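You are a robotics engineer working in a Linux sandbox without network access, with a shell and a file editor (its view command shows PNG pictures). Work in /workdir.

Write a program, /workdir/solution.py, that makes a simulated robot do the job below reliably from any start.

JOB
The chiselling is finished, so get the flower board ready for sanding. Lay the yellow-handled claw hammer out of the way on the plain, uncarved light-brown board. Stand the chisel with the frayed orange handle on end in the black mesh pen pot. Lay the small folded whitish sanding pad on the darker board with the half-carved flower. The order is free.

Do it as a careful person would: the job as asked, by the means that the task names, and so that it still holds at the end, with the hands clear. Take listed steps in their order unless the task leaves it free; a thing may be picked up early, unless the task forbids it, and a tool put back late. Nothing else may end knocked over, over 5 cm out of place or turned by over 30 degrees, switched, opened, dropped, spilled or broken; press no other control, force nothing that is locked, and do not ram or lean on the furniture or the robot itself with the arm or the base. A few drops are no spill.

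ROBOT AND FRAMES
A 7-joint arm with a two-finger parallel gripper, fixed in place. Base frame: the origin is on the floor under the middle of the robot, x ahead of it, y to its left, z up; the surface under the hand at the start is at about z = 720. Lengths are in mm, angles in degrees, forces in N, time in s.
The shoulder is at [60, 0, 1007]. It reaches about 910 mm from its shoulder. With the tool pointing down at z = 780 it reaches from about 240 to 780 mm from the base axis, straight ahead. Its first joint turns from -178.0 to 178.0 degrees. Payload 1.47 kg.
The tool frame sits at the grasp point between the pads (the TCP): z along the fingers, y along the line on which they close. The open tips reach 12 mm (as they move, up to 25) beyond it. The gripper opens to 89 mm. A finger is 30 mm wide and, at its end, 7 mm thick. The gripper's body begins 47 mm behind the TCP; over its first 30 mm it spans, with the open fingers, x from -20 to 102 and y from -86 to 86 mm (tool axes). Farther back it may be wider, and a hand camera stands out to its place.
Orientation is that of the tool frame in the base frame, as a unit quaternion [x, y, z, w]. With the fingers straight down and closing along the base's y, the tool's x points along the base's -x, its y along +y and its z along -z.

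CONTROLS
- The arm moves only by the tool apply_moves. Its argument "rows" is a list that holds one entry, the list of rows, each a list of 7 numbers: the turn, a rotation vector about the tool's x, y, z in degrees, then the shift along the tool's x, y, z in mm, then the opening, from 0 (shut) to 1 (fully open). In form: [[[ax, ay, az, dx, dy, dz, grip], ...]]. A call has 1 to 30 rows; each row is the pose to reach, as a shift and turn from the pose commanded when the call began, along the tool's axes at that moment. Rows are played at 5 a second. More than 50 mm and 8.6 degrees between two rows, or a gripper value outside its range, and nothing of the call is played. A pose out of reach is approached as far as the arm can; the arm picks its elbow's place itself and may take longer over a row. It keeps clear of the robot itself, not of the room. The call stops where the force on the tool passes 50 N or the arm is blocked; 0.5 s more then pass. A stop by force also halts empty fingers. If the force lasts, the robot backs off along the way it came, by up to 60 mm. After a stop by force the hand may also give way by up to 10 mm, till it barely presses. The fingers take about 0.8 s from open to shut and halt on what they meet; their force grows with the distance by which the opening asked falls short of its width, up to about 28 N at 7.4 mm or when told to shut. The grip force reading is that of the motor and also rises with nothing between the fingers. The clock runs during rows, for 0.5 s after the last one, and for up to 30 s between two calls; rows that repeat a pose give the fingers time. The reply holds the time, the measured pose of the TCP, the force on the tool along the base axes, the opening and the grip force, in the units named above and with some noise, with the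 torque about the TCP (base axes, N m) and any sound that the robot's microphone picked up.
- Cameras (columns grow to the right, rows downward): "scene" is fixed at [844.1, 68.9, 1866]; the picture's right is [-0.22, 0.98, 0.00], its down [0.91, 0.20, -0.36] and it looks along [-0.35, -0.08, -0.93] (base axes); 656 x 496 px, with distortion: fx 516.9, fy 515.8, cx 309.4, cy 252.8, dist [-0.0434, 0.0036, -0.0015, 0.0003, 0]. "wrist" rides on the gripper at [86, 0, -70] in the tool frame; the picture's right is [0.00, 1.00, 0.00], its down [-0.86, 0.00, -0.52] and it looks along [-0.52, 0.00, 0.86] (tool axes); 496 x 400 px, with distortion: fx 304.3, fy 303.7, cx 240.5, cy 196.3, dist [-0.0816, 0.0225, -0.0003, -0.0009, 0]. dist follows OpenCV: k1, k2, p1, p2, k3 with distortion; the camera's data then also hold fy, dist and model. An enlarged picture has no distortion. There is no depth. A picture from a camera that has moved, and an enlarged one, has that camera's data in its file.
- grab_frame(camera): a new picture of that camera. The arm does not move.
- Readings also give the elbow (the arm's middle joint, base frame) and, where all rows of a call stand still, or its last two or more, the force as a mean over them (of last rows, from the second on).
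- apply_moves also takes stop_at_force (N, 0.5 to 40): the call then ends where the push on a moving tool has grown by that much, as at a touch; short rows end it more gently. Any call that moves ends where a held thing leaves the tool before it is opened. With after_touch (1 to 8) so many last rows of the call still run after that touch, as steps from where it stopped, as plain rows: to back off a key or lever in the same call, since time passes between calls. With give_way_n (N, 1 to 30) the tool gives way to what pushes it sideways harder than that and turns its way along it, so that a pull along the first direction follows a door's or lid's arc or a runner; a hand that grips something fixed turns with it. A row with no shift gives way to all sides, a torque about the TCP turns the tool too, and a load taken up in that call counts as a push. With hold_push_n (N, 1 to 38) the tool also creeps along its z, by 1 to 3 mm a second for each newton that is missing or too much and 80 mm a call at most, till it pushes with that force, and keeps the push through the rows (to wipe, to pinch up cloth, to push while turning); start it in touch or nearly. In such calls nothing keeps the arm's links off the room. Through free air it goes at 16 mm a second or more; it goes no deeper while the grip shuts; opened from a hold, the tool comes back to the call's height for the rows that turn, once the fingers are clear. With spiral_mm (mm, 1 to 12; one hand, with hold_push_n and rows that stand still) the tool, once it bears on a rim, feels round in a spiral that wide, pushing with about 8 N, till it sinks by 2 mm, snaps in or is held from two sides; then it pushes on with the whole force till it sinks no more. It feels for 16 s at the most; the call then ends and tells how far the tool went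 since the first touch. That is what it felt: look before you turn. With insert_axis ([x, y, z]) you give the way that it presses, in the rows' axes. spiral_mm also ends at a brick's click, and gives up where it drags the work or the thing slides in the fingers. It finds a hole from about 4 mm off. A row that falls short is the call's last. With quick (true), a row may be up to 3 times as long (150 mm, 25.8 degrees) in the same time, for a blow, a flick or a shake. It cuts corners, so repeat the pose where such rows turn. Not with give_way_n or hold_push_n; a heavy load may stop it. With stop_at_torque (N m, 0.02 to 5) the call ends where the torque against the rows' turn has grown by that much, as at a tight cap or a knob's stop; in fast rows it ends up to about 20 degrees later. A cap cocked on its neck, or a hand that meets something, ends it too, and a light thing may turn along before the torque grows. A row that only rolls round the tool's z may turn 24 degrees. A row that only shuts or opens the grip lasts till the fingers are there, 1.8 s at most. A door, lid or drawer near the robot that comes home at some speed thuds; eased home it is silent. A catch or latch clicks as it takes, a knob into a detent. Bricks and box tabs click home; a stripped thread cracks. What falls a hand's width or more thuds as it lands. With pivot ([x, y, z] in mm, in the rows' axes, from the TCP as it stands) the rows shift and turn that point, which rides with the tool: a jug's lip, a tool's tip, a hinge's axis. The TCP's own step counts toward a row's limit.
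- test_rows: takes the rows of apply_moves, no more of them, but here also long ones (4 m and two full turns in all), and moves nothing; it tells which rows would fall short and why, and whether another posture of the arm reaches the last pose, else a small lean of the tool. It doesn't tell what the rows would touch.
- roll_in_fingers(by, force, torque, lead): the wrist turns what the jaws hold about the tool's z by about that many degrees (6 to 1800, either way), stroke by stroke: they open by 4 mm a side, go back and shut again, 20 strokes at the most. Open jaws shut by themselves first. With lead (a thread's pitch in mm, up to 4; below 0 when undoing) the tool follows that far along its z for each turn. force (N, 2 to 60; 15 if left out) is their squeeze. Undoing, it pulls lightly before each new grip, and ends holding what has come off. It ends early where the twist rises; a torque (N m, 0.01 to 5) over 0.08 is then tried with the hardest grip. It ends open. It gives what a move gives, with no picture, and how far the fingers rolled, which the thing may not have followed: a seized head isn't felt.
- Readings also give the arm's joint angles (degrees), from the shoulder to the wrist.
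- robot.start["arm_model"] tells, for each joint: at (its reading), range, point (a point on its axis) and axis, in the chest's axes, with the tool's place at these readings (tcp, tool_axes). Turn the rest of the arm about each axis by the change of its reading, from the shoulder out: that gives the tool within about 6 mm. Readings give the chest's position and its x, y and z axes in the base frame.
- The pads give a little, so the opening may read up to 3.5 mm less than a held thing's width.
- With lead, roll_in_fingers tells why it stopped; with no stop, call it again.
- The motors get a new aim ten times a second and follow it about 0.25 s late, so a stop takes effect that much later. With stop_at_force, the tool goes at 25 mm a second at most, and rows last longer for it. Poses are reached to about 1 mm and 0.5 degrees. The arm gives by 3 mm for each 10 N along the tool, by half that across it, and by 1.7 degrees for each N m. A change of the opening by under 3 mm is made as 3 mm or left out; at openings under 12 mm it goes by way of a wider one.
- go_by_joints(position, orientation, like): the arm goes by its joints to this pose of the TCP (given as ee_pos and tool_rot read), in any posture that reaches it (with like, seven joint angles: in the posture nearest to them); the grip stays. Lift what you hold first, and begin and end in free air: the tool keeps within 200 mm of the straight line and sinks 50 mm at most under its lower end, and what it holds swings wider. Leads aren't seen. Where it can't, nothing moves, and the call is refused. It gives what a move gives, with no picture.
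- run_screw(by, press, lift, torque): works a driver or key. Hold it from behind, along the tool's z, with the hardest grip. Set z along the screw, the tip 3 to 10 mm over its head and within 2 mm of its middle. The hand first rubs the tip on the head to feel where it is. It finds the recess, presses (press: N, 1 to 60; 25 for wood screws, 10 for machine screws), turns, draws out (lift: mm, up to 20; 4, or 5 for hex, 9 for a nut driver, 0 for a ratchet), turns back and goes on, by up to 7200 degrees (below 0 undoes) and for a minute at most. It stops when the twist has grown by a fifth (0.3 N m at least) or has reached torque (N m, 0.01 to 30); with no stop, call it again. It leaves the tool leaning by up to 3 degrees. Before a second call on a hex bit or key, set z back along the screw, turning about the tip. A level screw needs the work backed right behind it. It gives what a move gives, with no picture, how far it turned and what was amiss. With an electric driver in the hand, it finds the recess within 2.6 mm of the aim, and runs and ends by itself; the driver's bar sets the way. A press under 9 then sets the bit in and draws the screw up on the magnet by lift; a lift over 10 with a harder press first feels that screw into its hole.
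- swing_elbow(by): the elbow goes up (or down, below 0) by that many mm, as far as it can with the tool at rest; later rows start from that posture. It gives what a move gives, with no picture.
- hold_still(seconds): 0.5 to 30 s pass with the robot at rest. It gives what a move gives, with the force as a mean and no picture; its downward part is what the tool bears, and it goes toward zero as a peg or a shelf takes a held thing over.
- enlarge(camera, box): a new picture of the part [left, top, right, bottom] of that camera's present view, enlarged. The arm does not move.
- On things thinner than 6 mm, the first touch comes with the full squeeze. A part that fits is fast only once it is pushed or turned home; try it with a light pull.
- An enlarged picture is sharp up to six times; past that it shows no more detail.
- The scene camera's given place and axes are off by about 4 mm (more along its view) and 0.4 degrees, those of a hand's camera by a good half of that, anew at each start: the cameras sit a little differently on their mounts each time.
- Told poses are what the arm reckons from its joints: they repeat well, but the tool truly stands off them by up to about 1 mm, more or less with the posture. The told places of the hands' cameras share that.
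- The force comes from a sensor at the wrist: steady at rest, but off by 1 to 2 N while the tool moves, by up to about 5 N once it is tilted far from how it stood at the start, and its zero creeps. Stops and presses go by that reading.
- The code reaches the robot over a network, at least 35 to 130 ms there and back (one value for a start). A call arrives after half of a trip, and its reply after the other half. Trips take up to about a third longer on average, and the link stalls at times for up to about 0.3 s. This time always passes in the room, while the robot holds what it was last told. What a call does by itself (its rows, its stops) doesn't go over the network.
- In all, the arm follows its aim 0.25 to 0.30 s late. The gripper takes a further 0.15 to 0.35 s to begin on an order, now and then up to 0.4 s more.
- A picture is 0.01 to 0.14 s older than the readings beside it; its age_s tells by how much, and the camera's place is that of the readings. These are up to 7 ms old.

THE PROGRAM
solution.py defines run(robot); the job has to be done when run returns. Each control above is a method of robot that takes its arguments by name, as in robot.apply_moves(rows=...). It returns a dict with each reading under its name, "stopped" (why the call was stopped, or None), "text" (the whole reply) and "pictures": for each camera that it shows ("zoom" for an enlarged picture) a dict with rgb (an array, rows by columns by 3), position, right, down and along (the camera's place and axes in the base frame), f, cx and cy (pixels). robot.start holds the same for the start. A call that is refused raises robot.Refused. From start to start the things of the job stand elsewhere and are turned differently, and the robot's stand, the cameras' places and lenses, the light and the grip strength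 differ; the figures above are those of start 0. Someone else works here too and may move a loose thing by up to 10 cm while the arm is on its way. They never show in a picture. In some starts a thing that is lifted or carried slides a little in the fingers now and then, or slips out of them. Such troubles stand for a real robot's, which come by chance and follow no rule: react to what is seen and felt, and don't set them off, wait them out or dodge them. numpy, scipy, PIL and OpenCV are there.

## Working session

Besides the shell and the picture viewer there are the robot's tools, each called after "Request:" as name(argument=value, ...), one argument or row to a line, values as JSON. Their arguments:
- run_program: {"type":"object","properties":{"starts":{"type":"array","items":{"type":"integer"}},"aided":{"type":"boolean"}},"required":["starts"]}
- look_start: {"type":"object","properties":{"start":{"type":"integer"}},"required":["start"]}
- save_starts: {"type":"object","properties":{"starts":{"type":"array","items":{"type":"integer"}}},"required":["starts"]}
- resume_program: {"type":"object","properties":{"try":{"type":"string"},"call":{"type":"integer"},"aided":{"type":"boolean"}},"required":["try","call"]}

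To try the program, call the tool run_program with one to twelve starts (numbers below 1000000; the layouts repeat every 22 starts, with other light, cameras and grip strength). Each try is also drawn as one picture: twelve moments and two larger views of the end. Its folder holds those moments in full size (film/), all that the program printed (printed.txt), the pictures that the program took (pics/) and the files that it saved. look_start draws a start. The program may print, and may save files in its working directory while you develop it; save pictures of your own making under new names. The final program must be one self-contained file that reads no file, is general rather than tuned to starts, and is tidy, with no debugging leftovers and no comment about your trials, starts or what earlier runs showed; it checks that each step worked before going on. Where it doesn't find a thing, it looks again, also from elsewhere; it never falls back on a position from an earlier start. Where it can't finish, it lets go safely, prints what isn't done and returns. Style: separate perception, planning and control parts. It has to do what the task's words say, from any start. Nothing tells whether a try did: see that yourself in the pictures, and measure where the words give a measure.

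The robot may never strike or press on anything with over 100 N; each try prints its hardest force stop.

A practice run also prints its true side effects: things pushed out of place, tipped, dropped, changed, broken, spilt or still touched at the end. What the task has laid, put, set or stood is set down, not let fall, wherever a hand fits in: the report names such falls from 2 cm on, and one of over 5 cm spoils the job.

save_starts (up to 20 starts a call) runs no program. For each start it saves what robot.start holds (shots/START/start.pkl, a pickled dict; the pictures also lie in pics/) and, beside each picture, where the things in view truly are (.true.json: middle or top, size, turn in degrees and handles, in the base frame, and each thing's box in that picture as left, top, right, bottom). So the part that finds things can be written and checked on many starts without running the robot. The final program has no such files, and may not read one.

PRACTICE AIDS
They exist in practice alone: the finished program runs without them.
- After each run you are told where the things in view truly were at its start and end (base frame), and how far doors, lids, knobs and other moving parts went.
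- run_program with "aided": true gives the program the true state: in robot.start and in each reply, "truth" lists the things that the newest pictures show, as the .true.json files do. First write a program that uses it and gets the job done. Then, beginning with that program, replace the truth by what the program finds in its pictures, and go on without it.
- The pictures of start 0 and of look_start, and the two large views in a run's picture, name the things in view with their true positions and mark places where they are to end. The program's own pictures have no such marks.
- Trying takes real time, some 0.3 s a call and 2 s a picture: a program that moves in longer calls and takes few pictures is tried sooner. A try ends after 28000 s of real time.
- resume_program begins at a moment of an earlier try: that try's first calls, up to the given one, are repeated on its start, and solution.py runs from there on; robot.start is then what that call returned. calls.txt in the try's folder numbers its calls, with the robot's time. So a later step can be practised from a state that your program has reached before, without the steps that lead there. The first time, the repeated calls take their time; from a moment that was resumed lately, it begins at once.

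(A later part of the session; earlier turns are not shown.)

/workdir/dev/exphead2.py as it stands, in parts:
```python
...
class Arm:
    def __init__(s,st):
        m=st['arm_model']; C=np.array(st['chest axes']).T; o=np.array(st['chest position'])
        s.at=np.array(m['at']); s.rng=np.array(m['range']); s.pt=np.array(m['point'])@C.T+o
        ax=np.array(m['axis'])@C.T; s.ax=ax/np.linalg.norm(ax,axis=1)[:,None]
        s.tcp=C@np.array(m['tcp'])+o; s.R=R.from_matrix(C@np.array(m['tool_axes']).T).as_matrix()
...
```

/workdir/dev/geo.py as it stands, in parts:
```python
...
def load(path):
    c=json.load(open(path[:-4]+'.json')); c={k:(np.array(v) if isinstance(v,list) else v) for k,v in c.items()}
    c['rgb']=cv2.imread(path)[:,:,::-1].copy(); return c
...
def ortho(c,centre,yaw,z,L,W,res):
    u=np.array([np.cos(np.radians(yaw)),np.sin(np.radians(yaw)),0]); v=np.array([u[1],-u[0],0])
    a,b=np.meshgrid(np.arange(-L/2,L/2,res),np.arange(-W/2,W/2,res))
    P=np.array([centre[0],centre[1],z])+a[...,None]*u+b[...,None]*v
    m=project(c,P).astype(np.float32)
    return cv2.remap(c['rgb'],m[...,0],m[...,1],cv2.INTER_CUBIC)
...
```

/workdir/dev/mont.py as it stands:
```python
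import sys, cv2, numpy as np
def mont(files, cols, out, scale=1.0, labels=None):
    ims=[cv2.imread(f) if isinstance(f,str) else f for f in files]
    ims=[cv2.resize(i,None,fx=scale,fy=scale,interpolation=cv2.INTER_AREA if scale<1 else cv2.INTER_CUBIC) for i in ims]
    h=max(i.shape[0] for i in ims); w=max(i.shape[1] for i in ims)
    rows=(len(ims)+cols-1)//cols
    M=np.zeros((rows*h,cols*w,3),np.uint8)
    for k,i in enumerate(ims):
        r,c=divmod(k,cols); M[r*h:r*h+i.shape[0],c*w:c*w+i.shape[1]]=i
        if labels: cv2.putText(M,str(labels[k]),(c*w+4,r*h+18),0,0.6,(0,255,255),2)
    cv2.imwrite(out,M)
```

View /workdir/dev/a.png

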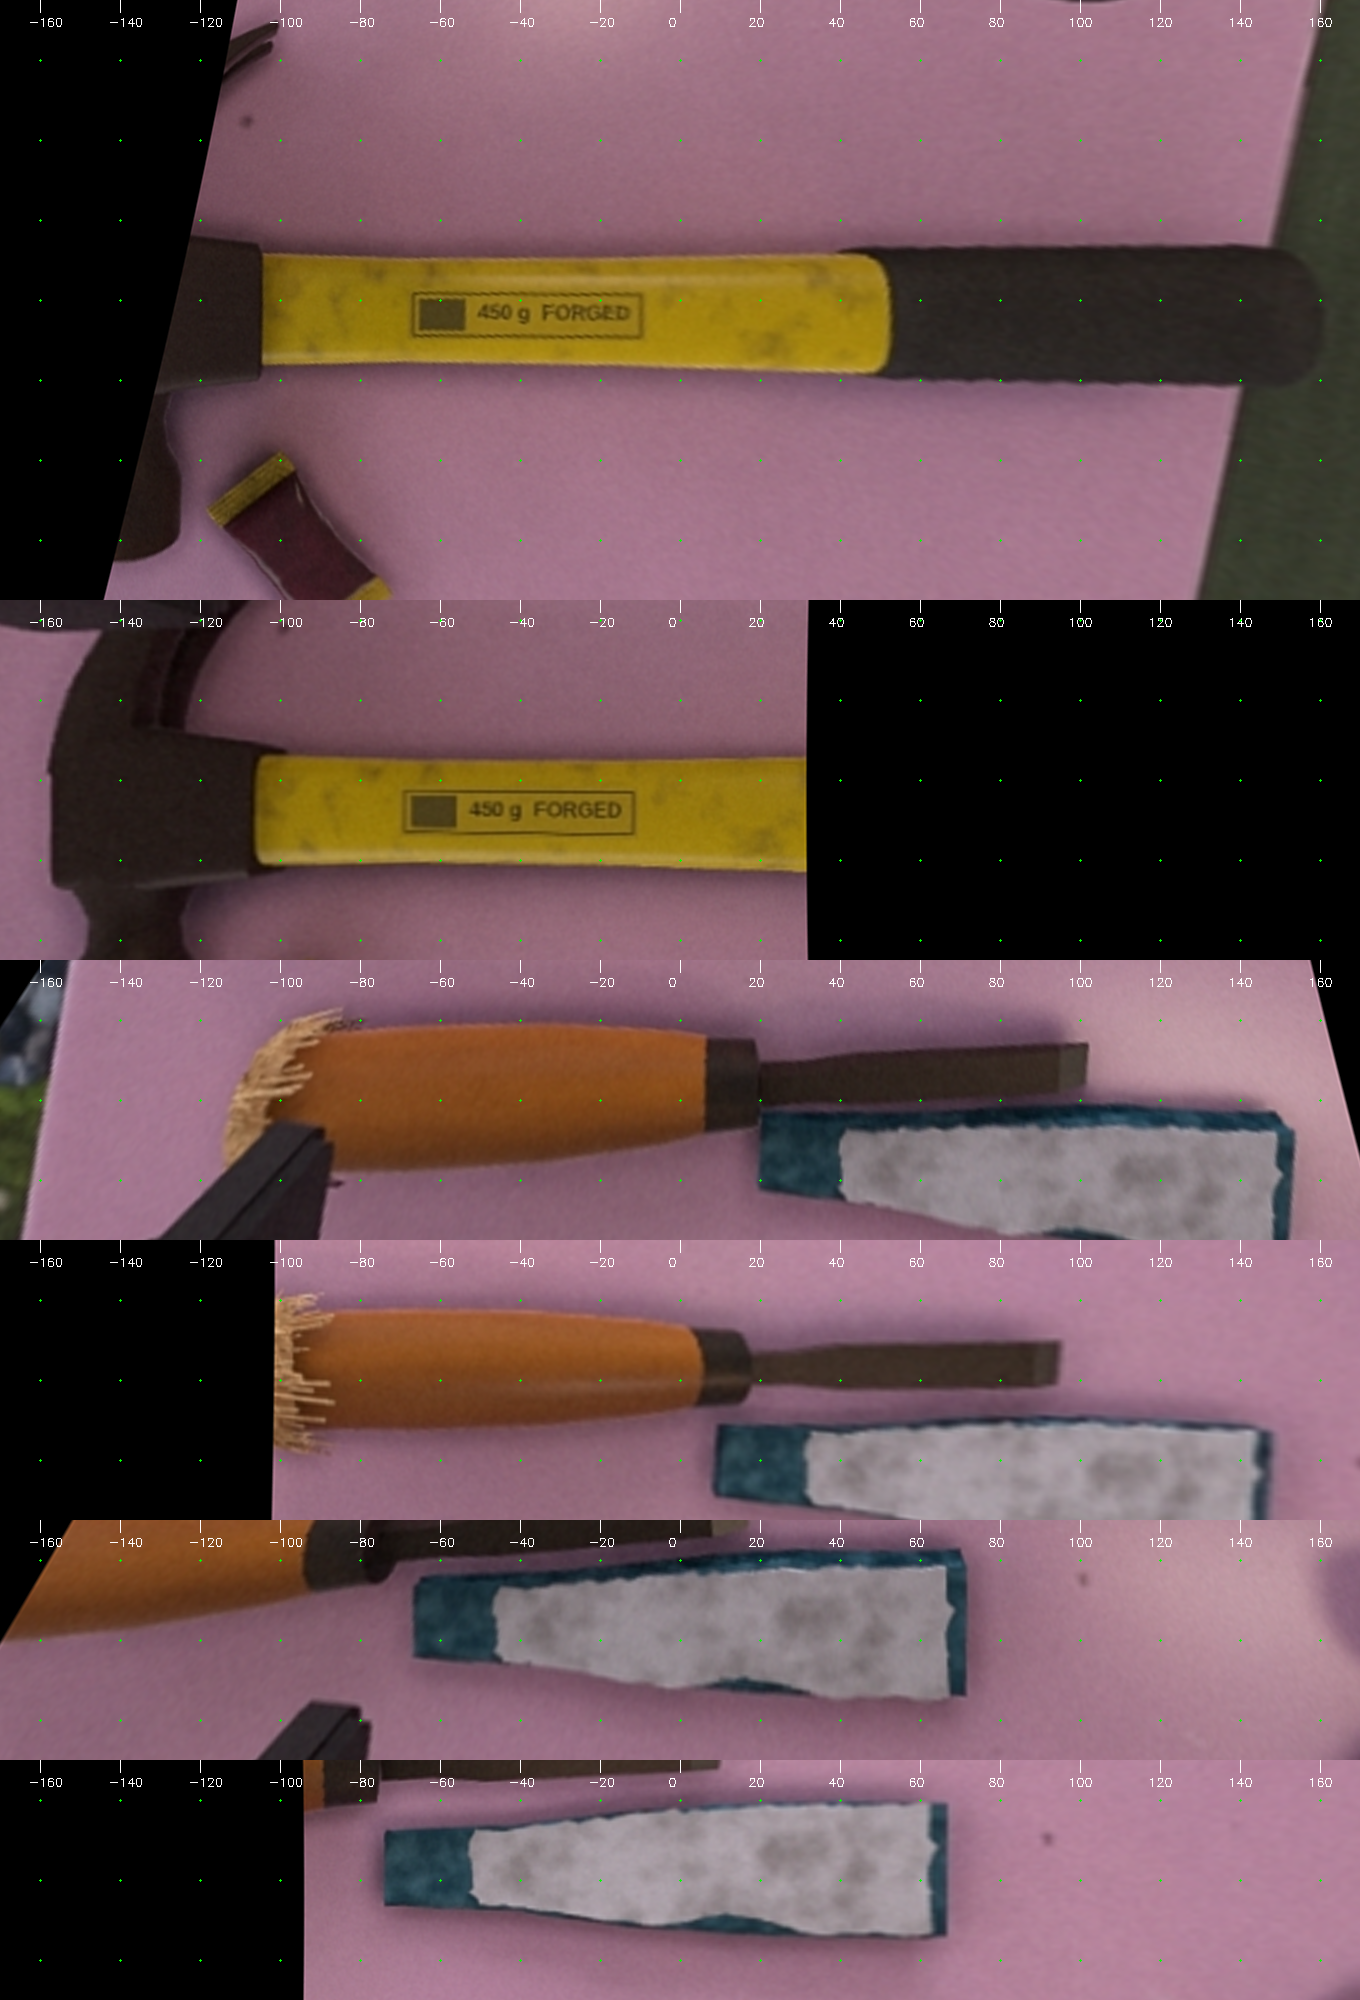

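```bash
mkdir -p /workdir/src && cd /workdir && cat > src/a_head.py <<'E'
"""Clear up after chiselling: hammer onto the plain board, chisel into the pen pot, pad onto the flower board.

Lengths are in mm, angles in degrees and forces in N, in the base frame unless said otherwise.
"""
from collections import namedtuple
from itertools import product

import cv2
import numpy as np
from scipy.spatial.transform import Rotation

TABLE = 721.0                      # top of the cloth on the bench
BOARD_TOP = 738.0
POT_RIM, POT_RADIUS = 818.0, 40.0
SHOULDER = np.array([60.0, 0.0, 0.0])
UP = np.array([0.0, 0.0, 1.0])


# ------------------------------------------------------------------ geometry

def unit(yaw):
    return np.array([np.cos(np.radians(yaw)), np.sin(np.radians(yaw)), 0.0])


def wrap(angle):
    return (angle + 180) % 360 - 180


def at_height(point, z):
    return np.array([point[0], point[1], z], float)


def azimuth(point):
    return np.degrees(np.arctan2(point[1], point[0] - SHOULDER[0]))


def radius(point):
    return np.hypot(point[0] - SHOULDER[0], point[1])


def polar(reach, angle, z):
    return at_height(SHOULDER + reach * unit(angle), z)


def flat_distance(a, b):
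    return np.hypot(a[0] - b[0], a[1] - b[1])


def turn(axis, degrees):
    return Rotation.from_rotvec(np.asarray(axis) * degrees, degrees=True).as_matrix()


class Pose(namedtuple("Pose", "point yaw roll tilt", defaults=(0.0, 0.0))):
    """A pose of the tool: fingers down with its x at yaw, then rolled about its x and tilted about its y."""

    @property
    def axes(self):
        return Rotation.from_euler("ZXY", [self.yaw, 180 + self.roll, self.tilt], degrees=True).as_matrix()

    @staticmethod
    def of(point, axes):
        yaw, roll, tilt = Rotation.from_matrix(axes).as_euler("ZXY", degrees=True)
        return Pose(np.array(point, float), yaw + 180, -roll, wrap(tilt + 180))

    def moved(self, shift):
        return self._replace(point=self.point + shift)

    def backed(self, distance):
        return self.moved(-distance * self.axes[:, 2])


class Spot(namedtuple("Spot", "point yaw score", defaults=(1.0,))):
    """Where a thing lies: its origin, on the surface that bears it, and the heading of its long axis."""

    def place(self, along, across=0.0, up=0.0):
        return self.point + along * unit(self.yaw) + across * unit(self.yaw + 90) + up * UP

    def local(self, point):
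        offset = point - self.point
        return np.array([offset @ unit(self.yaw), offset @ unit(self.yaw + 90)])


E
cat > src/b_perc.py <<'E'
# ------------------------------------------------------------------ perception

def ramp(value, start, end):
    return np.clip((value - start) / (end - start), 0, 1)


def colour_maps(rgb):
    """For each colour of the job, how well each pixel fits it (0 to 1; 'black' is left unbounded)."""
    rgb = cv2.GaussianBlur(rgb.astype(np.float32) / 255, (0, 0), 0.6)
    hue, sat, val = cv2.split(cv2.cvtColor(rgb, cv2.COLOR_RGB2HSV))
    hue = (hue + 90) % 360 - 90
    red, green, blue = cv2.split(np.log(rgb + 0.03))

    def band(a, b, c, d):
        return np.minimum(ramp(hue, a, b), ramp(hue, d, c))

    wood = band(2, 9, 32, 38) * ramp(sat, 0.38, 0.52) * ramp(val, 0.15, 0.25)
    white = ramp(sat, 0.2, 0.12) * ramp(val, 0.35, 0.5)
    teal = band(160, 175, 215, 235) * ramp(sat, 0.12, 0.25)
    return {
        "yellow": band(32, 39, 58, 66) * ramp(sat, 0.45, 0.65) * ramp(val, 0.25, 0.4),
        "wood": wood,
        "orange": wood * ramp(hue, 18, 22.5) * ramp(sat, 0.5, 0.62),
        "white": white,
        "teal": teal,
        "pad": np.maximum(white, teal),
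        "dark": ramp(val, 0.46, 0.34) * ramp(sat, 0.55, 0.42),
        "black": 2 * (-0.85 - green - 3 * np.maximum(green - (red + blue) / 2, 0)),
    }


Probe = namedtuple("Probe", "colour weight points normals")
Shape = namedtuple("Shape", "probes core yaws threshold")


def patch(colour, weight, z, along, across, count=(8, 3)):
    """Points inside a thing that should have a colour."""
    points = [(x, y, z) for x in np.linspace(*along, count[0]) for y in np.linspace(*across, count[1])]
    return Probe(colour, weight, np.array(points), None)


def edge(colour, weight, z, start, end, count):
    """Points on a line that should have the colour on its left and not on its right."""
    run = np.subtract(end, start, dtype=float)
    points = [(*(start + run * (i + 0.5) / count), z) for i in range(count)]
    return Probe(colour, weight, np.array(points), np.tile([run[1], -run[0], 0] / np.hypot(*run), (count, 1)))


def flanks(colour, weight, z, stations, half_widths, count=12):
    """Both long edges of a thing with the given half widths along its axis."""
    xs = np.linspace(stations[0], stations[-1], count)
    points = [(x, side * np.interp(x, stations, half_widths), z) for side in (1, -1) for x in xs]
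    return Probe(colour, weight, np.array(points), np.repeat([[0, 1.0, 0], [0, -1.0, 0]], count, axis=0))


def ring(colour, weight, z, size, count=32):
    normals = np.array([unit(360 * i / count) for i in range(count)])
    return Probe(colour, weight, normals * size + z * UP, normals)


def board_shape(length, width):
    x, y = length / 2, width / 2
    return Shape([patch("wood", 2, 17, (12 - x, x - 12), (12 - y, y - 12), (8, 4)),
                  flanks("wood", 2, 9, (8 - x, x - 8), (y, y)),
                  edge("wood", 1, 9, (x, -y), (x, y), 8), edge("wood", 1, 9, (-x, y), (-x, -y), 8)],
                 core=48, yaws=np.arange(0, 180, 5), threshold=0.72)


BOARD_SIZES = {"plain board": (280, 150), "flower board": (378, 183)}

# Each thing's x runs along it: from the hammer's head to its grip, to the chisel's tip, to the pad's wide end.
SHAPES = {
    "hammer": Shape([patch("yellow", 2, 18, (-70, 70), (-9, 9), (10, 2)),
                     flanks("yellow", 2, 14, (-72, -30, 68), (13.8, 13.3, 14.8)),
                     edge("yellow", 1, 21, (-76, 9), (-76, -9), 4), edge("yellow", 0.5, 23, (77, -9), (77, 9), 4),
                     patch("dark", 1, 15, (-113, -103), (-42, 42), (2, 6)),
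                     patch("dark", 1, 20, (95, 165), (-8, 8), (5, 2))],
                    core=9, yaws=np.arange(0, 360, 6), threshold=0.62),
    "chisel": Shape([patch("orange", 2, 17, (-38, 44), (-7, 7), (8, 2)),
                     flanks("orange", 3, 15, (-36, -10, 15, 35, 47), (14.6, 15, 14.2, 12.3, 10.8)),
                     edge("orange", 1, 21, (51, -6), (51, 6), 4), edge("wood", 0.5, 15, (-62, 9), (-62, -9), 4),
                     patch("dark", 1.5, 9, (60, 140), (-2, 2), (8, 2))],
                    core=9, yaws=np.arange(0, 360, 6), threshold=0.55),
    "pad": Shape([patch("pad", 1, 7, (-62, 62), (-6, 6), (10, 2)), patch("white", 1, 7, (-38, 58), (-6, 6), (8, 2)),
                  patch("teal", 1, 7, (-64, -53), (-5, 5), (3, 2)),
                  flanks("pad", 3, 6, (-66, -10, 30, 66), (9.5, 14.2, 16, 16.3)),
                  edge("pad", 0.7, 7, (69, -12), (69, 12), 4), edge("pad", 0.7, 7, (-69, 7), (-69, -7), 4)],
                 core=9, yaws=np.arange(0, 360, 6), threshold=0.58),
    "pot": Shape([patch("black", 1, 3, (-22, 22), (-22, 22), (4, 4)),
                  ring("black", 3, 3, POT_RADIUS - 1), ring("black", 1, POT_RIM - TABLE - 1, POT_RADIUS)],
                 core=15, yaws=np.zeros(1), threshold=0.55),
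    **{name: board_shape(*size) for name, size in BOARD_SIZES.items()},
}


class View:
    """One picture with its camera."""

    def __init__(self, picture):
        self.position = np.array(picture["position"], float)
        self.axes = np.array([picture[key] for key in ("right", "down", "along")], float)
        self.focal = picture["f"], picture.get("fy", picture["f"])
        self.centre = picture["cx"], picture["cy"]
        self.lens = list(picture["dist"]) if "dist" in picture else [0.0] * 5
        self.maps = colour_maps(picture["rgb"])
        self.height, self.width = picture["rgb"].shape[:2]

    def project(self, points):
        x, y, depth = np.moveaxis((points - self.position) @ self.axes.T, -1, 0)
        depth = np.maximum(depth, 1.0)
        x, y = np.clip(x / depth, -3, 3), np.clip(y / depth, -3, 3)
        k1, k2, p1, p2, k3 = self.lens
        r2 = np.minimum(x * x + y * y, 1.5)
        gain = 1 + r2 * (k1 + r2 * (k2 + r2 * k3))
        u = x * gain + 2 * p1 * x * y + p2 * (r2 + 2 * x * x)
        v = y * gain + 2 * p2 * x * y + p1 * (r2 + 2 * y * y)
        return np.stack([u * self.focal[0] + self.centre[0], v * self.focal[1] + self.centre[1]], -1)

    def hide(self, solids):
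        """Leave out of account what lies behind convex solids, each given by its corners."""
        hidden = np.zeros((self.height, self.width), np.uint8)
        for corners in solids:
            cv2.fillConvexPoly(hidden, cv2.convexHull(self.project(corners).astype(np.int32)), 1)
        for values in self.maps.values():
            values[hidden > 0] = np.nan

    def sample(self, colour, points):
        """The colour's fit at rows of points; NaN where they are hidden or outside the picture."""
        pixels = self.project(points).astype(np.float32)
        return cv2.remap(self.maps[colour], pixels, None, cv2.INTER_LINEAR, borderValue=np.nan)

    def match(self, probes, origins, axes, gaps):
        """How well probes fit (1 at best) in each of many poses; edges are judged at gaps to either side."""
        total = seen = 0.0
        for probe in probes:
            points = origins[:, None] + probe.points @ axes.transpose(0, 2, 1)
            if probe.normals is None:
                fit = np.clip(self.sample(probe.colour, points), 0, 1)
            else:
                normals = probe.normals @ axes.transpose(0, 2, 1)
                fit = np.clip(np.hstack([self.sample(probe.colour, points - gap * normals)
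                                         - self.sample(probe.colour, points + gap * normals) for gap in gaps]), -1, 1)
            total = total + probe.weight * np.nan_to_num(fit).mean(axis=1)
            seen = seen + probe.weight * np.isfinite(fit).mean(axis=1)
        return total / np.maximum(seen, 0.65 * sum(probe.weight for probe in probes))

    def pixel_size(self, point):
        return np.linalg.norm(point - self.position) / self.focal[0]


def climb(score, start, steps, rounds=5):
    """The local maximum of a score that takes many parameter rows at once."""
    best = np.array(start, float)
    moves = np.array(list(product(*[(0, -step, step) if step else (0,) for step in steps])), float)
    for _ in range(rounds):
        for _ in range(8):
            pick = np.argmax(score(best + moves))
            best = best + moves[pick]
            if pick == 0:
                break
        moves = moves / 2
    return best


def find(view, name, near=None, within=140.0, floor=TABLE):
    """The best fit of a thing that lies at height floor, near a point or anywhere on the bench; None if too poor."""
    shape = SHAPES[name]

    def score(rows, gaps):
        origins = np.column_stack([rows[:, :2], np.full(len(rows), floor)])
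        axes = Rotation.from_euler("z", rows[:, 2:], degrees=True).as_matrix()
        return view.match(shape.probes, origins, axes, gaps)

    if near is None:
        near, within = np.array([450.0, 150.0]), 900.0
    step = max(6.0, shape.core / 3)
    offsets = np.arange(-within, within + 1, step)
    grid = np.stack(np.meshgrid(near[0] + offsets, near[1] + offsets), -1)
    body = shape.probes[0]
    grid = np.dstack([grid, np.full(grid.shape[:2], floor + body.points[0, 2])])
    cover = np.mean([np.nan_to_num(np.clip(view.sample(body.colour, grid + shape.core * unit(angle)), 0, 1))
                     for angle in range(0, 360, 60)], axis=0)
    seeds = grid[(cover > 0.45) & (radius(grid.transpose(2, 0, 1)) > 200) & (radius(grid.transpose(2, 0, 1)) < 950)]
    if not len(seeds):
        return None
    rough = np.array([score(np.column_stack([seeds[:, :2], np.full(len(seeds), yaw)]), [step]) for yaw in shape.yaws])
    fits = []
    for _ in range(5):
        k, i = np.unravel_index(np.argmax(rough), rough.shape)
        rough[np.ix_(np.abs(wrap(shape.yaws - shape.yaws[k])) < 40,
                     np.linalg.norm(seeds - seeds[i], axis=1) < 4 * step)] = -1
        gap = max(1.2, view.pixel_size(seeds[i]))
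        row = climb(lambda rows: score(rows, [gap, 2 * gap, step]), [*seeds[i, :2], shape.yaws[k]],
                    [step / 2, step / 2, 2.0 * (len(shape.yaws) > 1)])
        fits.append(Spot(at_height(row, floor), wrap(row[2]), score(row[None], [max(step / 2, 2 * gap)])[0]))
    best = max(fits, key=lambda spot: spot.score)
    return best if best.score >= shape.threshold else None


E
cat > src/c_plan.py <<'E'
# ------------------------------------------------------------------ planning

class Arm:
    """The arm's kinematics."""

    def __init__(self, start):
        model = start["arm_model"]
        chest, origin = np.array(start["chest axes"]).T, np.array(start["chest position"])
        self.zero, self.limits = np.array(model["at"]), np.array(model["range"])
        self.pivots = np.array(model["point"]) @ chest.T + origin
        hinges = np.array(model["axis"]) @ chest.T
        self.hinges = hinges / np.linalg.norm(hinges, axis=1, keepdims=True)
        self.tcp = chest @ model["tcp"] + origin
        self.tool = Rotation.from_matrix(chest @ np.array(model["tool_axes"]).T).as_matrix()

    def forward(self, joints):
        """The TCP, the tool's axes, and each joint's pivot and hinge."""
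        turns = Rotation.from_rotvec(self.hinges * (np.array(joints) - self.zero)[:, None], degrees=True).as_matrix()
        rotation, shift, pivots, hinges = np.eye(3), np.zeros(3), [], []
        for pivot, hinge, step in zip(self.pivots, self.hinges, turns):
            pivots.append(rotation @ pivot + shift)
            hinges.append(rotation @ hinge)
            shift, rotation = shift + rotation @ (pivot - step @ pivot), rotation @ step
        return rotation @ self.tcp + shift, rotation @ self.tool, np.array(pivots), np.array(hinges)
E
cat > dev/evalscene.py <<'E'
import sys,json,pickle,time,numpy as np
src=''.join(open(f'src/{f}.py').read() for f in ['a_head','b_perc','c_plan']); exec(src)
def truth_spots(things):
    o={}
    for t in things:
        n=t['name']
        if n.startswith('claw'): y=t['yaw']-90; o['hammer']=(np.array(t['centre'])-28*unit(y)-6*unit(y+90),y)
        if n.startswith('flat c'): o['chisel']=(np.array(t['centre'])-44*unit(t['yaw']),t['yaw'])
        if n.startswith('pen pot'): o['pot']=(np.array(t['centre']),0)
        if n.startswith('practice'): o['plain board']=(np.array(t['centre']),t['yaw'])
        if n.startswith('half'): o['flower board']=(np.array(t['centre']),t['yaw'])
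        if n.startswith('folded'):
            C=np.array(t['corners']); a=C[0]+C[3]-C[1]-C[2]; o['pad']=(C.mean(0),np.degrees(np.arctan2(a[1],a[0])))
    return o
def solids(arm,st):
    tcp,M,P,_=arm.forward(st['joint angles'])
    ball=np.array([v for v in product((-1,0,1),repeat=3) if any(v)],float); ball/=np.linalg.norm(ball,axis=1)[:,None]
    ch=[P[0]-[0,0,280],P[0],P[3],P[4],P[6],tcp-70*M[:,2]]
    S=[np.vstack([a+80*ball,b+80*ball]) for a,b in zip(ch,ch[1:])]
    S.append(tcp+np.array(list(product((-25,110),(-25,25),(-110,-45))))@M.T)
    S.append(tcp+np.array(list(product((-22,22),(-88,88),(-60,25))))@M.T)
    return S
if __name__=='__main__':
  for n in SHAPES: SHAPES[n]=SHAPES[n]._replace(threshold=0)
  for s in map(int,sys.argv[1:]) if len(sys.argv)>1 else range(40):
    st=pickle.load(open(f'shots/{s}/start.pkl','rb')); T=truth_spots(json.load(open(f'shots/{s}/pics/000_scene.true.json'))['things'])
    v=View(st['pictures']['scene']); v.hide(solids(Arm(st),st)); out=f'{s:2d}'; t0=time.time()
    for n in SHAPES:
        f=find(v,n)
        if f is None or n not in T: out+=f' | {n[:5]} --'; continue
        d=f.point-T[n][0]; e=wrap(f.yaw-T[n][1]); e=(e+90)%180-90 if 'board' in n else e
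        out+=f' | {n[:3]} {d[0]:4.0f} {d[1]:4.0f} {e:4.0f} {f.score:.2f}'
    print(out,'%.1fs'%(time.time()-t0),flush=True)
E
python3 dev/evalscene.py
```

```text
 0 | ham    0   -7   -0 0.99 | chi   -1  -12   -1 0.89 | pad    1  -10    0 0.98 | pot   -1   -7    0 0.89 | pla    0   -8   -1 1.00 | flo    0   -8   -1 0.90 3.0s
 1 | ham   -7   -1    0 0.99 | chi   -2   -4   -0 0.92 | pad   -4   -2    0 0.98 | pot   -8   -7    0 0.93 | pla   -8   -2    0 1.00 | flo   -3   -6   -0 0.94 3.2s
 2 | ham    3    2   -0 0.99 | chi    4    1    0 0.94 | pad    5    1    0 0.98 | pot    3    4    0 0.94 | pla    8    0   -0 0.84 | flo   -3    6   -2 0.92 1.9s
 3 | ham   -4    2   -0 1.00 | chi   -1    3    1 0.94 | pad    0    1    1 0.96 | pot   -4    2    0 0.92 | pla   -0   -2    0 0.86 | flo   -3    3    0 0.88 3.4s
 4 | ham    6   -1   -1 0.95 | chi -337  611   -9 0.68 | pad -987  490 -124 0.67 | pot    7    0    0 0.92 | pla    8    4   -0 0.86 | flo    0    4   -1 0.96 2.6s
 5 | ham    0    3   -0 0.99 | chi    0   -3   -1 0.97 | pad   -0   -1    0 0.88 | pot   -2    6    0 0.87 | pla    4    4   -0 1.00 | flo   -4    0    0 0.93 2.9s
 6 | ham    7   20   -0 0.99 | chi   11   18   -0 0.91 | pad   11   18    1 0.97 | pot    6   16    0 0.88 | pla    6   20    0 1.00 | flo    6   19    0 0.87 3.2s
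 7 | ham    5   -8   -0 0.99 | chi    7  -12   -0 0.93 | pad    7  -10    0 0.99 | pot    3   -7    0 0.93 | pla    2   -3    0 0.85 | flo    5   -9   -0 0.91 2.7s
 8 | ham    5   -1   -0 0.99 | chi    6   -5    0 0.87 | pad    7   -4   -0 0.98 | pot    2    2    0 0.81 | pla    6   -6    0 0.75 | flo    3   -1    0 0.87 1.3s
 9 | ham    7    9   -0 0.99 | chi    9    6   -2 0.89 | pad    9    8    1 0.95 | pot    6    9    0 0.87 | pla    8   10   -0 1.00 | flo    8    7   -1 0.86 4.4s
10 | ham   -4    0    0 0.99 | chi   -0   -3   -1 0.90 | pad    0   -2    0 1.00 | pot   -6   -1    0 0.91 | pla   -2    3   -1 0.95 | flo   -0   -3   -1 0.93 4.2s
11 | ham    4    8    0 0.99 | chi    9    7   -0 0.92 | pad    8    7    1 0.96 | pot    4    6    0 0.88 | pla    4    8    0 1.00 | flo    7    7    0 0.89 5.0s
12 | ham   -2    5   -0 0.99 | chi    1    3   -0 0.94 | pad    0    3    1 0.96 | pot   -5    4    0 0.90 | pla   -3    6    1 1.00 | flo   -2    3   -0 0.88 2.6s
13 | ham   -1   -0   -0 0.99 | chi    0    0    0 0.89 | pad    1   -1    1 0.99 | pot   -2    0    0 0.91 | pla   -6    6    1 0.83 | flo    0    1    0 0.89 2.6s
14 | ham   -7    5    0 0.99 | chi   -2    6    1 0.89 | pad   -3    5    1 0.97 | pot   -7    2    0 0.89 | pla   -5    0    0 0.88 | flo   -2    8   -0 0.82 2.0s
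15 | ham   -5   -4    0 0.98 | chi   -2   -3    0 0.87 | pad   -1   -3    0 0.93 | pot   -5   -3    0 0.90 | pla   -5   -4    0 1.00 | flo   -4   -0   -1 0.84 2.8s
16 | ham    2    2   -0 0.99 | chi    5    0    0 0.97 | pad    4    1    0 0.98 | pot   -1    2    0 0.84 | pla    0    6    0 0.99 | flo    4    0   -1 0.93 2.3s
17 | ham   -2   -2   -0 0.99 | chi   -4   -3   -1 0.86 | pad   -3   -0   -0 0.96 | pot    1   -1    0 0.86 | pla    0   -2    0 1.00 | flo    0   -0   -0 0.87 2.5s
18 | ham   -4   11   -0 0.99 | chi   -3    7   -0 0.90 | pad   -3    7   -0 0.99 | pot   -9   12    0 0.91 | pla   -6    6   -1 0.68 | flo   -4    8   -1 0.92 1.8s
19 | ham   -2   14    0 0.99 | chi    1    9   -0 0.88 | pad    1   10    0 0.98 | pot   -7   14    0 0.87 | pla  -12   19    0 0.68 | flo   -2   10   -1 0.96 1.6s
20 | ham    4    4   -0 0.98 | chi    3    0   -1 0.88 | pad    3    3   -1 0.95 | pot    3    6    0 0.90 | pla    4    8    0 1.00 | flo    4    6   -0 0.88 2.4s
21 | ham   -2   -4   -0 0.96 | chi   -3   -3    0 0.94 | pad   -2   -5   -0 0.99 | pot   -1   -3    0 0.91 | pla   -5    0   -0 0.85 | flo   -4   -4    0 0.91 1.3s
22 | ham   -4   -2    0 0.99 | chi   -2   -6   -0 0.94 | pad   -3   -3    0 0.97 | pot   -4   -5    0 0.86 | pla   -4   -4    0 1.00 | flo    1   -8   -1 0.80 2.1s
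23 | ham    2    3   -0 0.98 | chi    3   -0    0 0.88 | pad    3    0   -0 0.87 | pot   -0    4    0 0.94 | pla  188 -558  -78 0.76 | flo    3    0   -1 0.93 1.5s
24 | ham    2   -1   -0 0.98 | chi    7   -5    0 0.95 | pad    6   -4    0 0.96 | pot    2   -2    0 0.92 | pla    2   -6    0 0.74 | flo    3   -6   -0 0.92 1.8s
25 | ham    8    5   -1 1.00 | chi   10    2    0 0.96 | pad    8    4    0 0.97 | pot    8    5    0 0.96 | pla    6    4    0 0.88 | flo   10    4   -1 0.94 2.0s
26 | ham   -0    2   -0 0.99 | chi    3   -1   -1 0.92 | pad    2    1    1 0.94 | pot   -0   -1    0 0.85 | pla    2    1   -0 1.00 | flo    4    0    0 0.87 4.4s
27 | ham   -4    2   -1 0.99 | chi   -4   -0   -1 0.90 | pad   -4    2    1 0.96 | pot   -4    1    0 0.91 | pla   -2    0   -1 1.00 | flo   -4   -2   -1 0.95 2.7s
28 | ham   -5   10   -0 0.99 | chi   -5   10   -0 0.90 | pad   -5   10    0 0.98 | pot   -3    9    0 0.87 | pla   -2   10    0 1.00 | flo    2   12    0 0.80 2.4s
29 | ham   -5   -2    0 0.99 | chi   -2   -3    0 0.88 | pad   -2   -2    1 0.98 | pot   -4   -4    0 0.93 | pla   -4   -4    0 1.00 | flo   -4   -3    1 0.77 2.7s
30 | ham   -4   14   -0 0.99 | chi   -0   11    2 0.98 | pad   -1   10   -1 0.96 | pot   -7   14    0 0.65 | pla   -6    7    1 0.67 | flo   -5   12   -0 0.94 1.4s
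31 | ham   -2    3   -0 0.97 | chi    2    3   -0 0.89 | pad    0    3    1 0.96 | pot   -1    1    0 0.91 | pla    0    2    0 1.00 | flo    8    0   -1 0.80 4.1s
32 | ham   -4   -5    0 1.00 | chi   -2   -8   -0 0.85 | pad   -4   -5   -0 0.97 | pot   -2   -7    0 0.91 | pla   -2   -4   -0 1.00 | flo   -3   -9   -1 0.91 2.2s
33 | ham   -1   10    0 1.00 | chi    1    5   -0 0.92 | pad    0    7    0 0.98 | pot   -2    9    0 0.96 | pla   -1   16   -0 0.92 | flo   -2    7   -0 0.92 2.8s
34 | ham    4   14   -0 0.99 | chi    4   10   -0 0.93 | pad    4   10    0 0.98 | pot    2   17    0 0.93 | pla    4   18    0 0.96 | flo    2    6   -2 1.00 3.1s
35 | ham    6    8   -0 0.99 | chi    7    6   -0 0.88 | pad    7    8    0 0.98 | pot    6    6    0 0.92 | pla    8   10   -0 1.00 | flo    8    9    0 0.89 2.1s
36 | ham  -13    4   -1 0.99 | chi  -11    1    0 0.91 | pad  -11    2    0 0.99 | pot  -18    5    0 0.90 | pla  -11    2   -0 0.83 | flo  -14    4   -0 0.90 2.5s
37 | ham   12   -7   -1 0.99 | chi   18  -16   -1 0.94 | pad   15  -12    0 0.96 | pot   10   -7    0 0.89 | pla   13   -6   -0 1.00 | flo   14  -14   -2 0.98 4.1s
38 | ham    0   -5   -0 0.99 | chi    1   -7   -0 0.93 | pad    2   -7    1 0.98 | pot   -1   -4    0 0.88 | pla    0   -4    1 1.00 | flo    2   -5   -0 0.90 2.5s
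39 | ham    2   -5   -0 0.99 | chi    0   -9   -1 0.93 | pad    1   -6   -0 0.97 | pot    0   -4    0 0.92 | pla    4   -2    0 1.00 | flo    2   -7   -1 0.93 2.5s
```

```bash
cd /workdir; python3 -c "
import sys; sys.path.insert(0,'dev')
from mont import mont
mont([f'shots/{i}/pics/000_scene.png' for i in [4,8,19,23,30,31]],3,'dev/a.png',1.0,[4,8,19,23,30,31])
from geo import *
import json
ims=[]
for s in [0,3,9,12]:
    T={t['name'][:6]:t for t in json.load(open(f'shots/{s}/pics/000_scene.true.json'))['things']}
    t=T['half-c']; ims.append(grid(ortho(load(f'shots/{s}/pics/000_scene.png'),t['centre'],t['yaw'],738,440,240,0.5),440,240,0.5,40))
mont(ims,2,'dev/b.png')
"
```

```text
(no output)
```

View /workdir/dev/a.png

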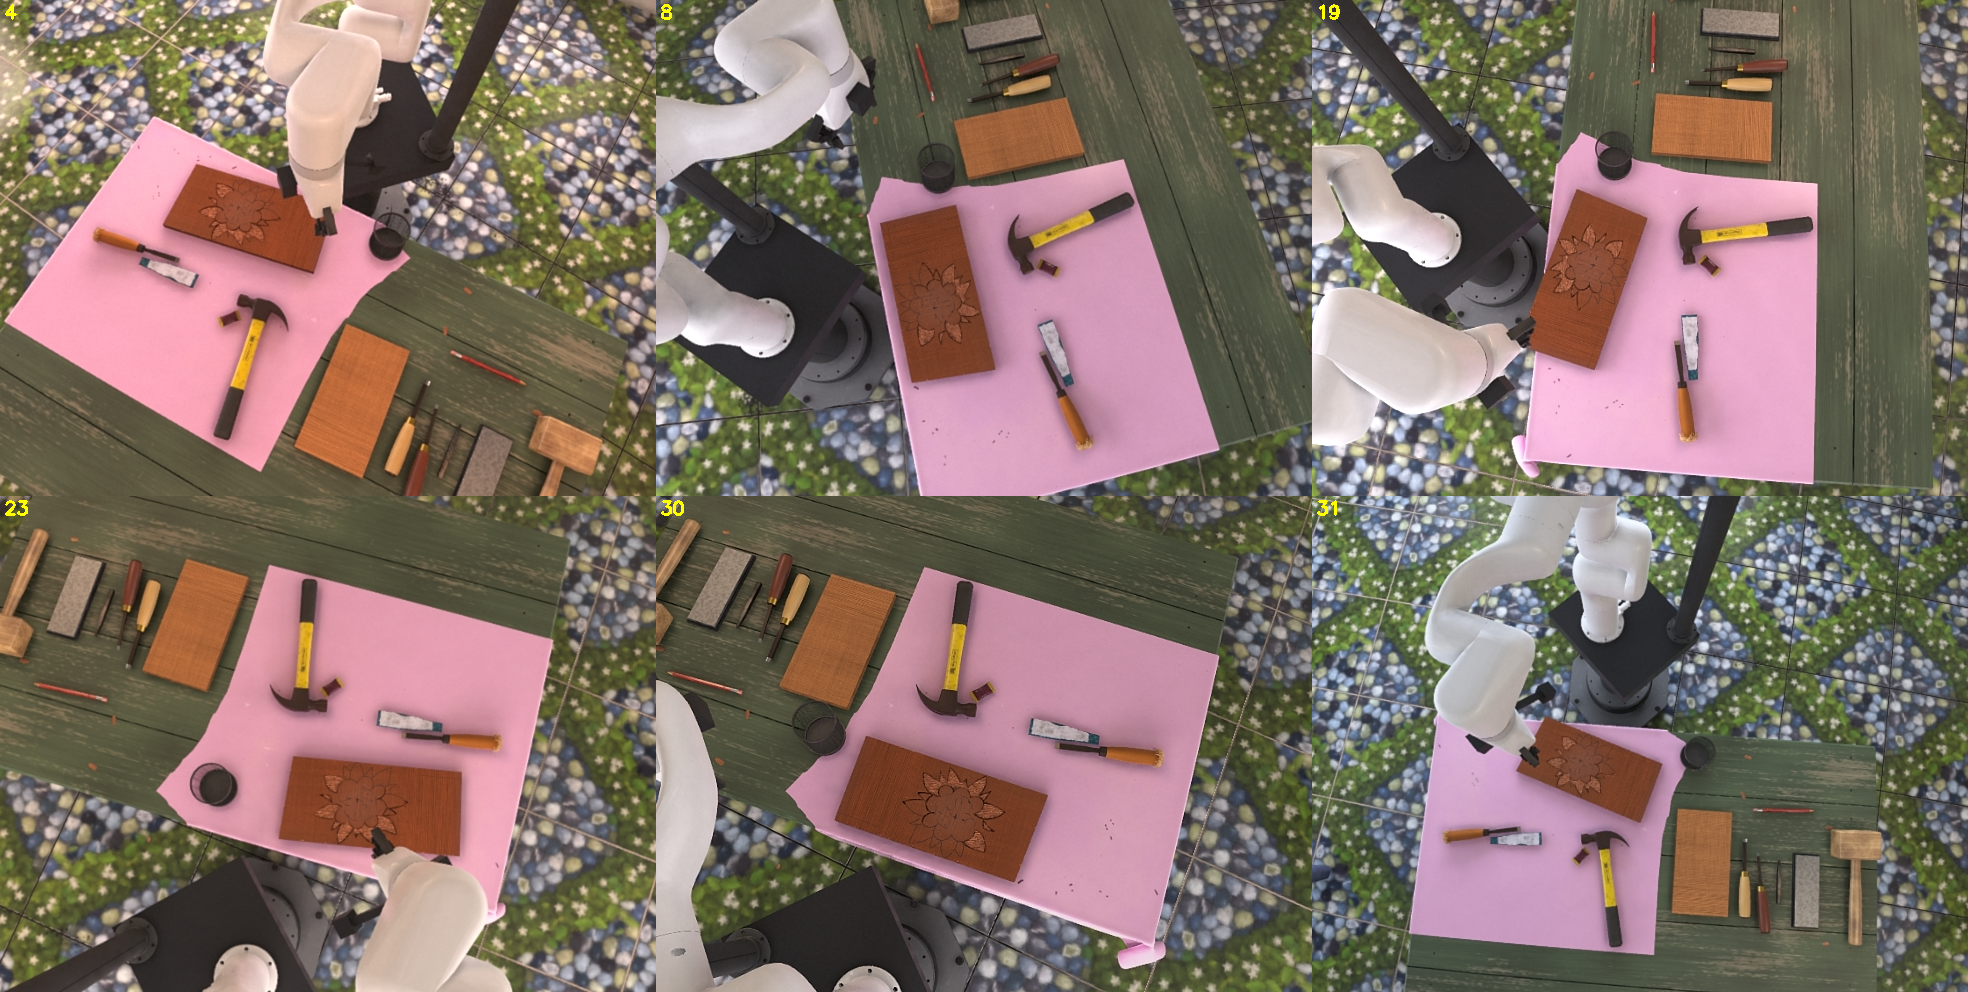

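View /workdir/dev/b.png

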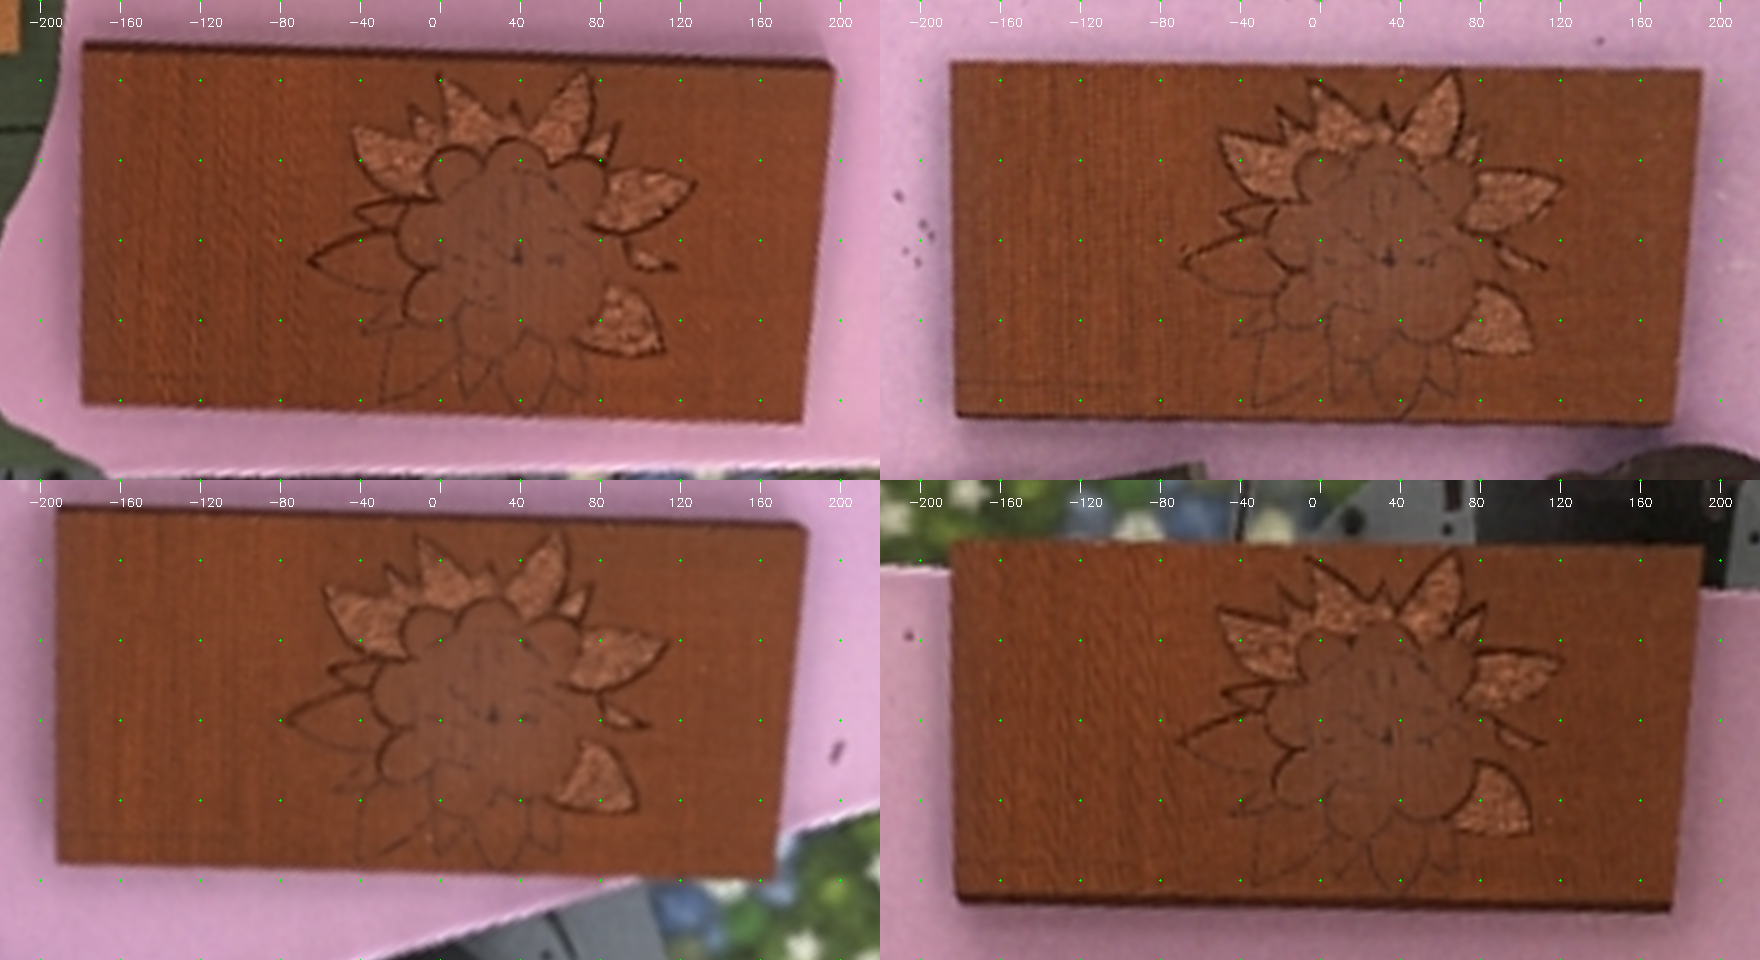

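```bash
cd /workdir; cat > dev/t.py <<'E'
import sys; sys.path.insert(0,'dev')
from mont import mont
from geo import *
import json
exec(''.join(open(f'src/{f}.py').read() for f in ['a_head','b_perc']))
ims=[]
for s in [0,19,23,30]:
    T={t['name'][:6]:t for t in json.load(open(f'shots/{s}/pics/000_scene.true.json'))['things']}
    c=load(f'shots/{s}/pics/000_scene.png')
    t=T['practi']; print(t['size']); ims.append(grid(ortho(c,t['centre'],t['yaw'],738,360,220,0.8),360,220,0.8,40))
    c['rgb']=np.repeat((colour_maps(c['rgb'])['wood']*255).astype(np.uint8)[...,None],3,2)
    ims.append(grid(ortho(c,t['centre'],t['yaw'],738,360,220,0.8),360,220,0.8,40))
mont(ims,4,'dev/b.png')
for s in range(22):
    T={t['name'][:6]:t for t in json.load(open(f'shots/{s}/pics/000_scene.true.json'))['things']}
    print(s,[T[k]['size'] for k in ['practi','half-c','pen po','claw h','flat c']])
E
python3 dev/t.py
```

```text
[280.0, 150.0, 18.0]
[280.0, 150.0, 18.0]
[280.0, 150.0, 18.0]
[280.0, 150.0, 18.0]
0 [[280.0, 150.0, 18.0], [378.0, 183.0, 18.0], [80.0, 80.0, 98.0], [128.0, 307.0, 29.0], [211.0, 38.0, 38.0]]
1 [[280.0, 150.0, 18.0], [378.0, 183.0, 18.0], [80.0, 80.0, 98.0], [128.0, 307.0, 29.0], [211.0, 38.0, 38.0]]
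2 [[280.0, 150.0, 18.0], [378.0, 183.0, 18.0], [80.0, 80.0, 98.0], [128.0, 307.0, 29.0], [211.0, 38.0, 38.0]]
3 [[280.0, 150.0, 18.0], [378.0, 183.0, 18.0], [80.0, 80.0, 98.0], [128.0, 307.0, 29.0], [211.0, 38.0, 38.0]]
4 [[280.0, 150.0, 18.0], [378.0, 183.0, 18.0], [80.0, 80.0, 98.0], [128.0, 307.0, 29.0], [211.0, 38.0, 38.0]]
5 [[280.0, 150.0, 18.0], [378.0, 183.0, 18.0], [80.0, 80.0, 98.0], [128.0, 307.0, 29.0], [211.0, 38.0, 38.0]]
6 [[280.0, 150.0, 18.0], [378.0, 183.0, 18.0], [80.0, 80.0, 98.0], [128.0, 307.0, 29.0], [211.0, 38.0, 38.0]]
7 [[280.0, 150.0, 18.0], [378.0, 183.0, 18.0], [80.0, 80.0, 98.0], [128.0, 307.0, 29.0], [211.0, 38.0, 38.0]]
8 [[280.0, 150.0, 18.0], [378.0, 183.0, 18.0], [80.0, 80.0, 98.0], [128.0, 307.0, 29.0], [211.0, 38.0, 38.0]]
9 [[280.0, 150.0, 18.0], [378.0, 183.0, 18.0], [80.0, 80.0, 98.0], [128.0, 307.0, 29.0], [211.0, 38.0, 38.0]]
10 [[280.0, 150.0, 18.0], [378.0, 183.0, 18.0], [80.0, 80.0, 98.0], [128.0, 307.0, 29.0], [211.0, 38.0, 38.0]]
11 [[280.0, 150.0, 18.0], [378.0, 183.0, 18.0], [80.0, 80.0, 98.0], [128.0, 307.0, 29.0], [211.0, 38.0, 38.0]]
12 [[280.0, 150.0, 18.0], [378.0, 183.0, 18.0], [80.0, 80.0, 98.0], [128.0, 307.0, 29.0], [211.0, 38.0, 38.0]]
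13 [[280.0, 150.0, 18.0], [378.0, 183.0, 18.0], [80.0, 80.0, 98.0], [128.0, 307.0, 29.0], [211.0, 38.0, 38.0]]
14 [[280.0, 150.0, 18.0], [378.0, 183.0, 18.0], [80.0, 80.0, 98.0], [128.0, 307.0, 29.0], [211.0, 38.0, 38.0]]
15 [[280.0, 150.0, 18.0], [378.0, 183.0, 18.0], [80.0, 80.0, 98.0], [128.0, 307.0, 29.0], [211.0, 38.0, 38.0]]
16 [[280.0, 150.0, 18.0], [378.0, 183.0, 18.0], [80.0, 80.0, 98.0], [128.0, 307.0, 29.0], [211.0, 38.0, 38.0]]
17 [[280.0, 150.0, 18.0], [378.0, 183.0, 18.0], [80.0, 80.0, 98.0], [128.0, 307.0, 29.0], [211.0, 38.0, 38.0]]
18 [[280.0, 150.0, 18.0], [378.0, 183.0, 18.0], [80.0, 80.0, 98.0], [128.0, 307.0, 29.0], [211.0, 38.0, 38.0]]
19 [[280.0, 150.0, 18.0], [378.0, 183.0, 18.0], [80.0, 80.0, 98.0], [128.0, 307.0, 29.0], [211.0, 38.0, 38.0]]
20 [[280.0, 150.0, 18.0], [378.0, 183.0, 18.0], [80.0, 80.0, 98.0], [128.0, 307.0, 29.0], [211.0, 38.0, 38.0]]
21 [[280.0, 150.0, 18.0], [378.0, 183.0, 18.0], [80.0, 80.0, 98.0], [128.0, 307.0, 29.0], [211.0, 38.0, 38.0]]
```

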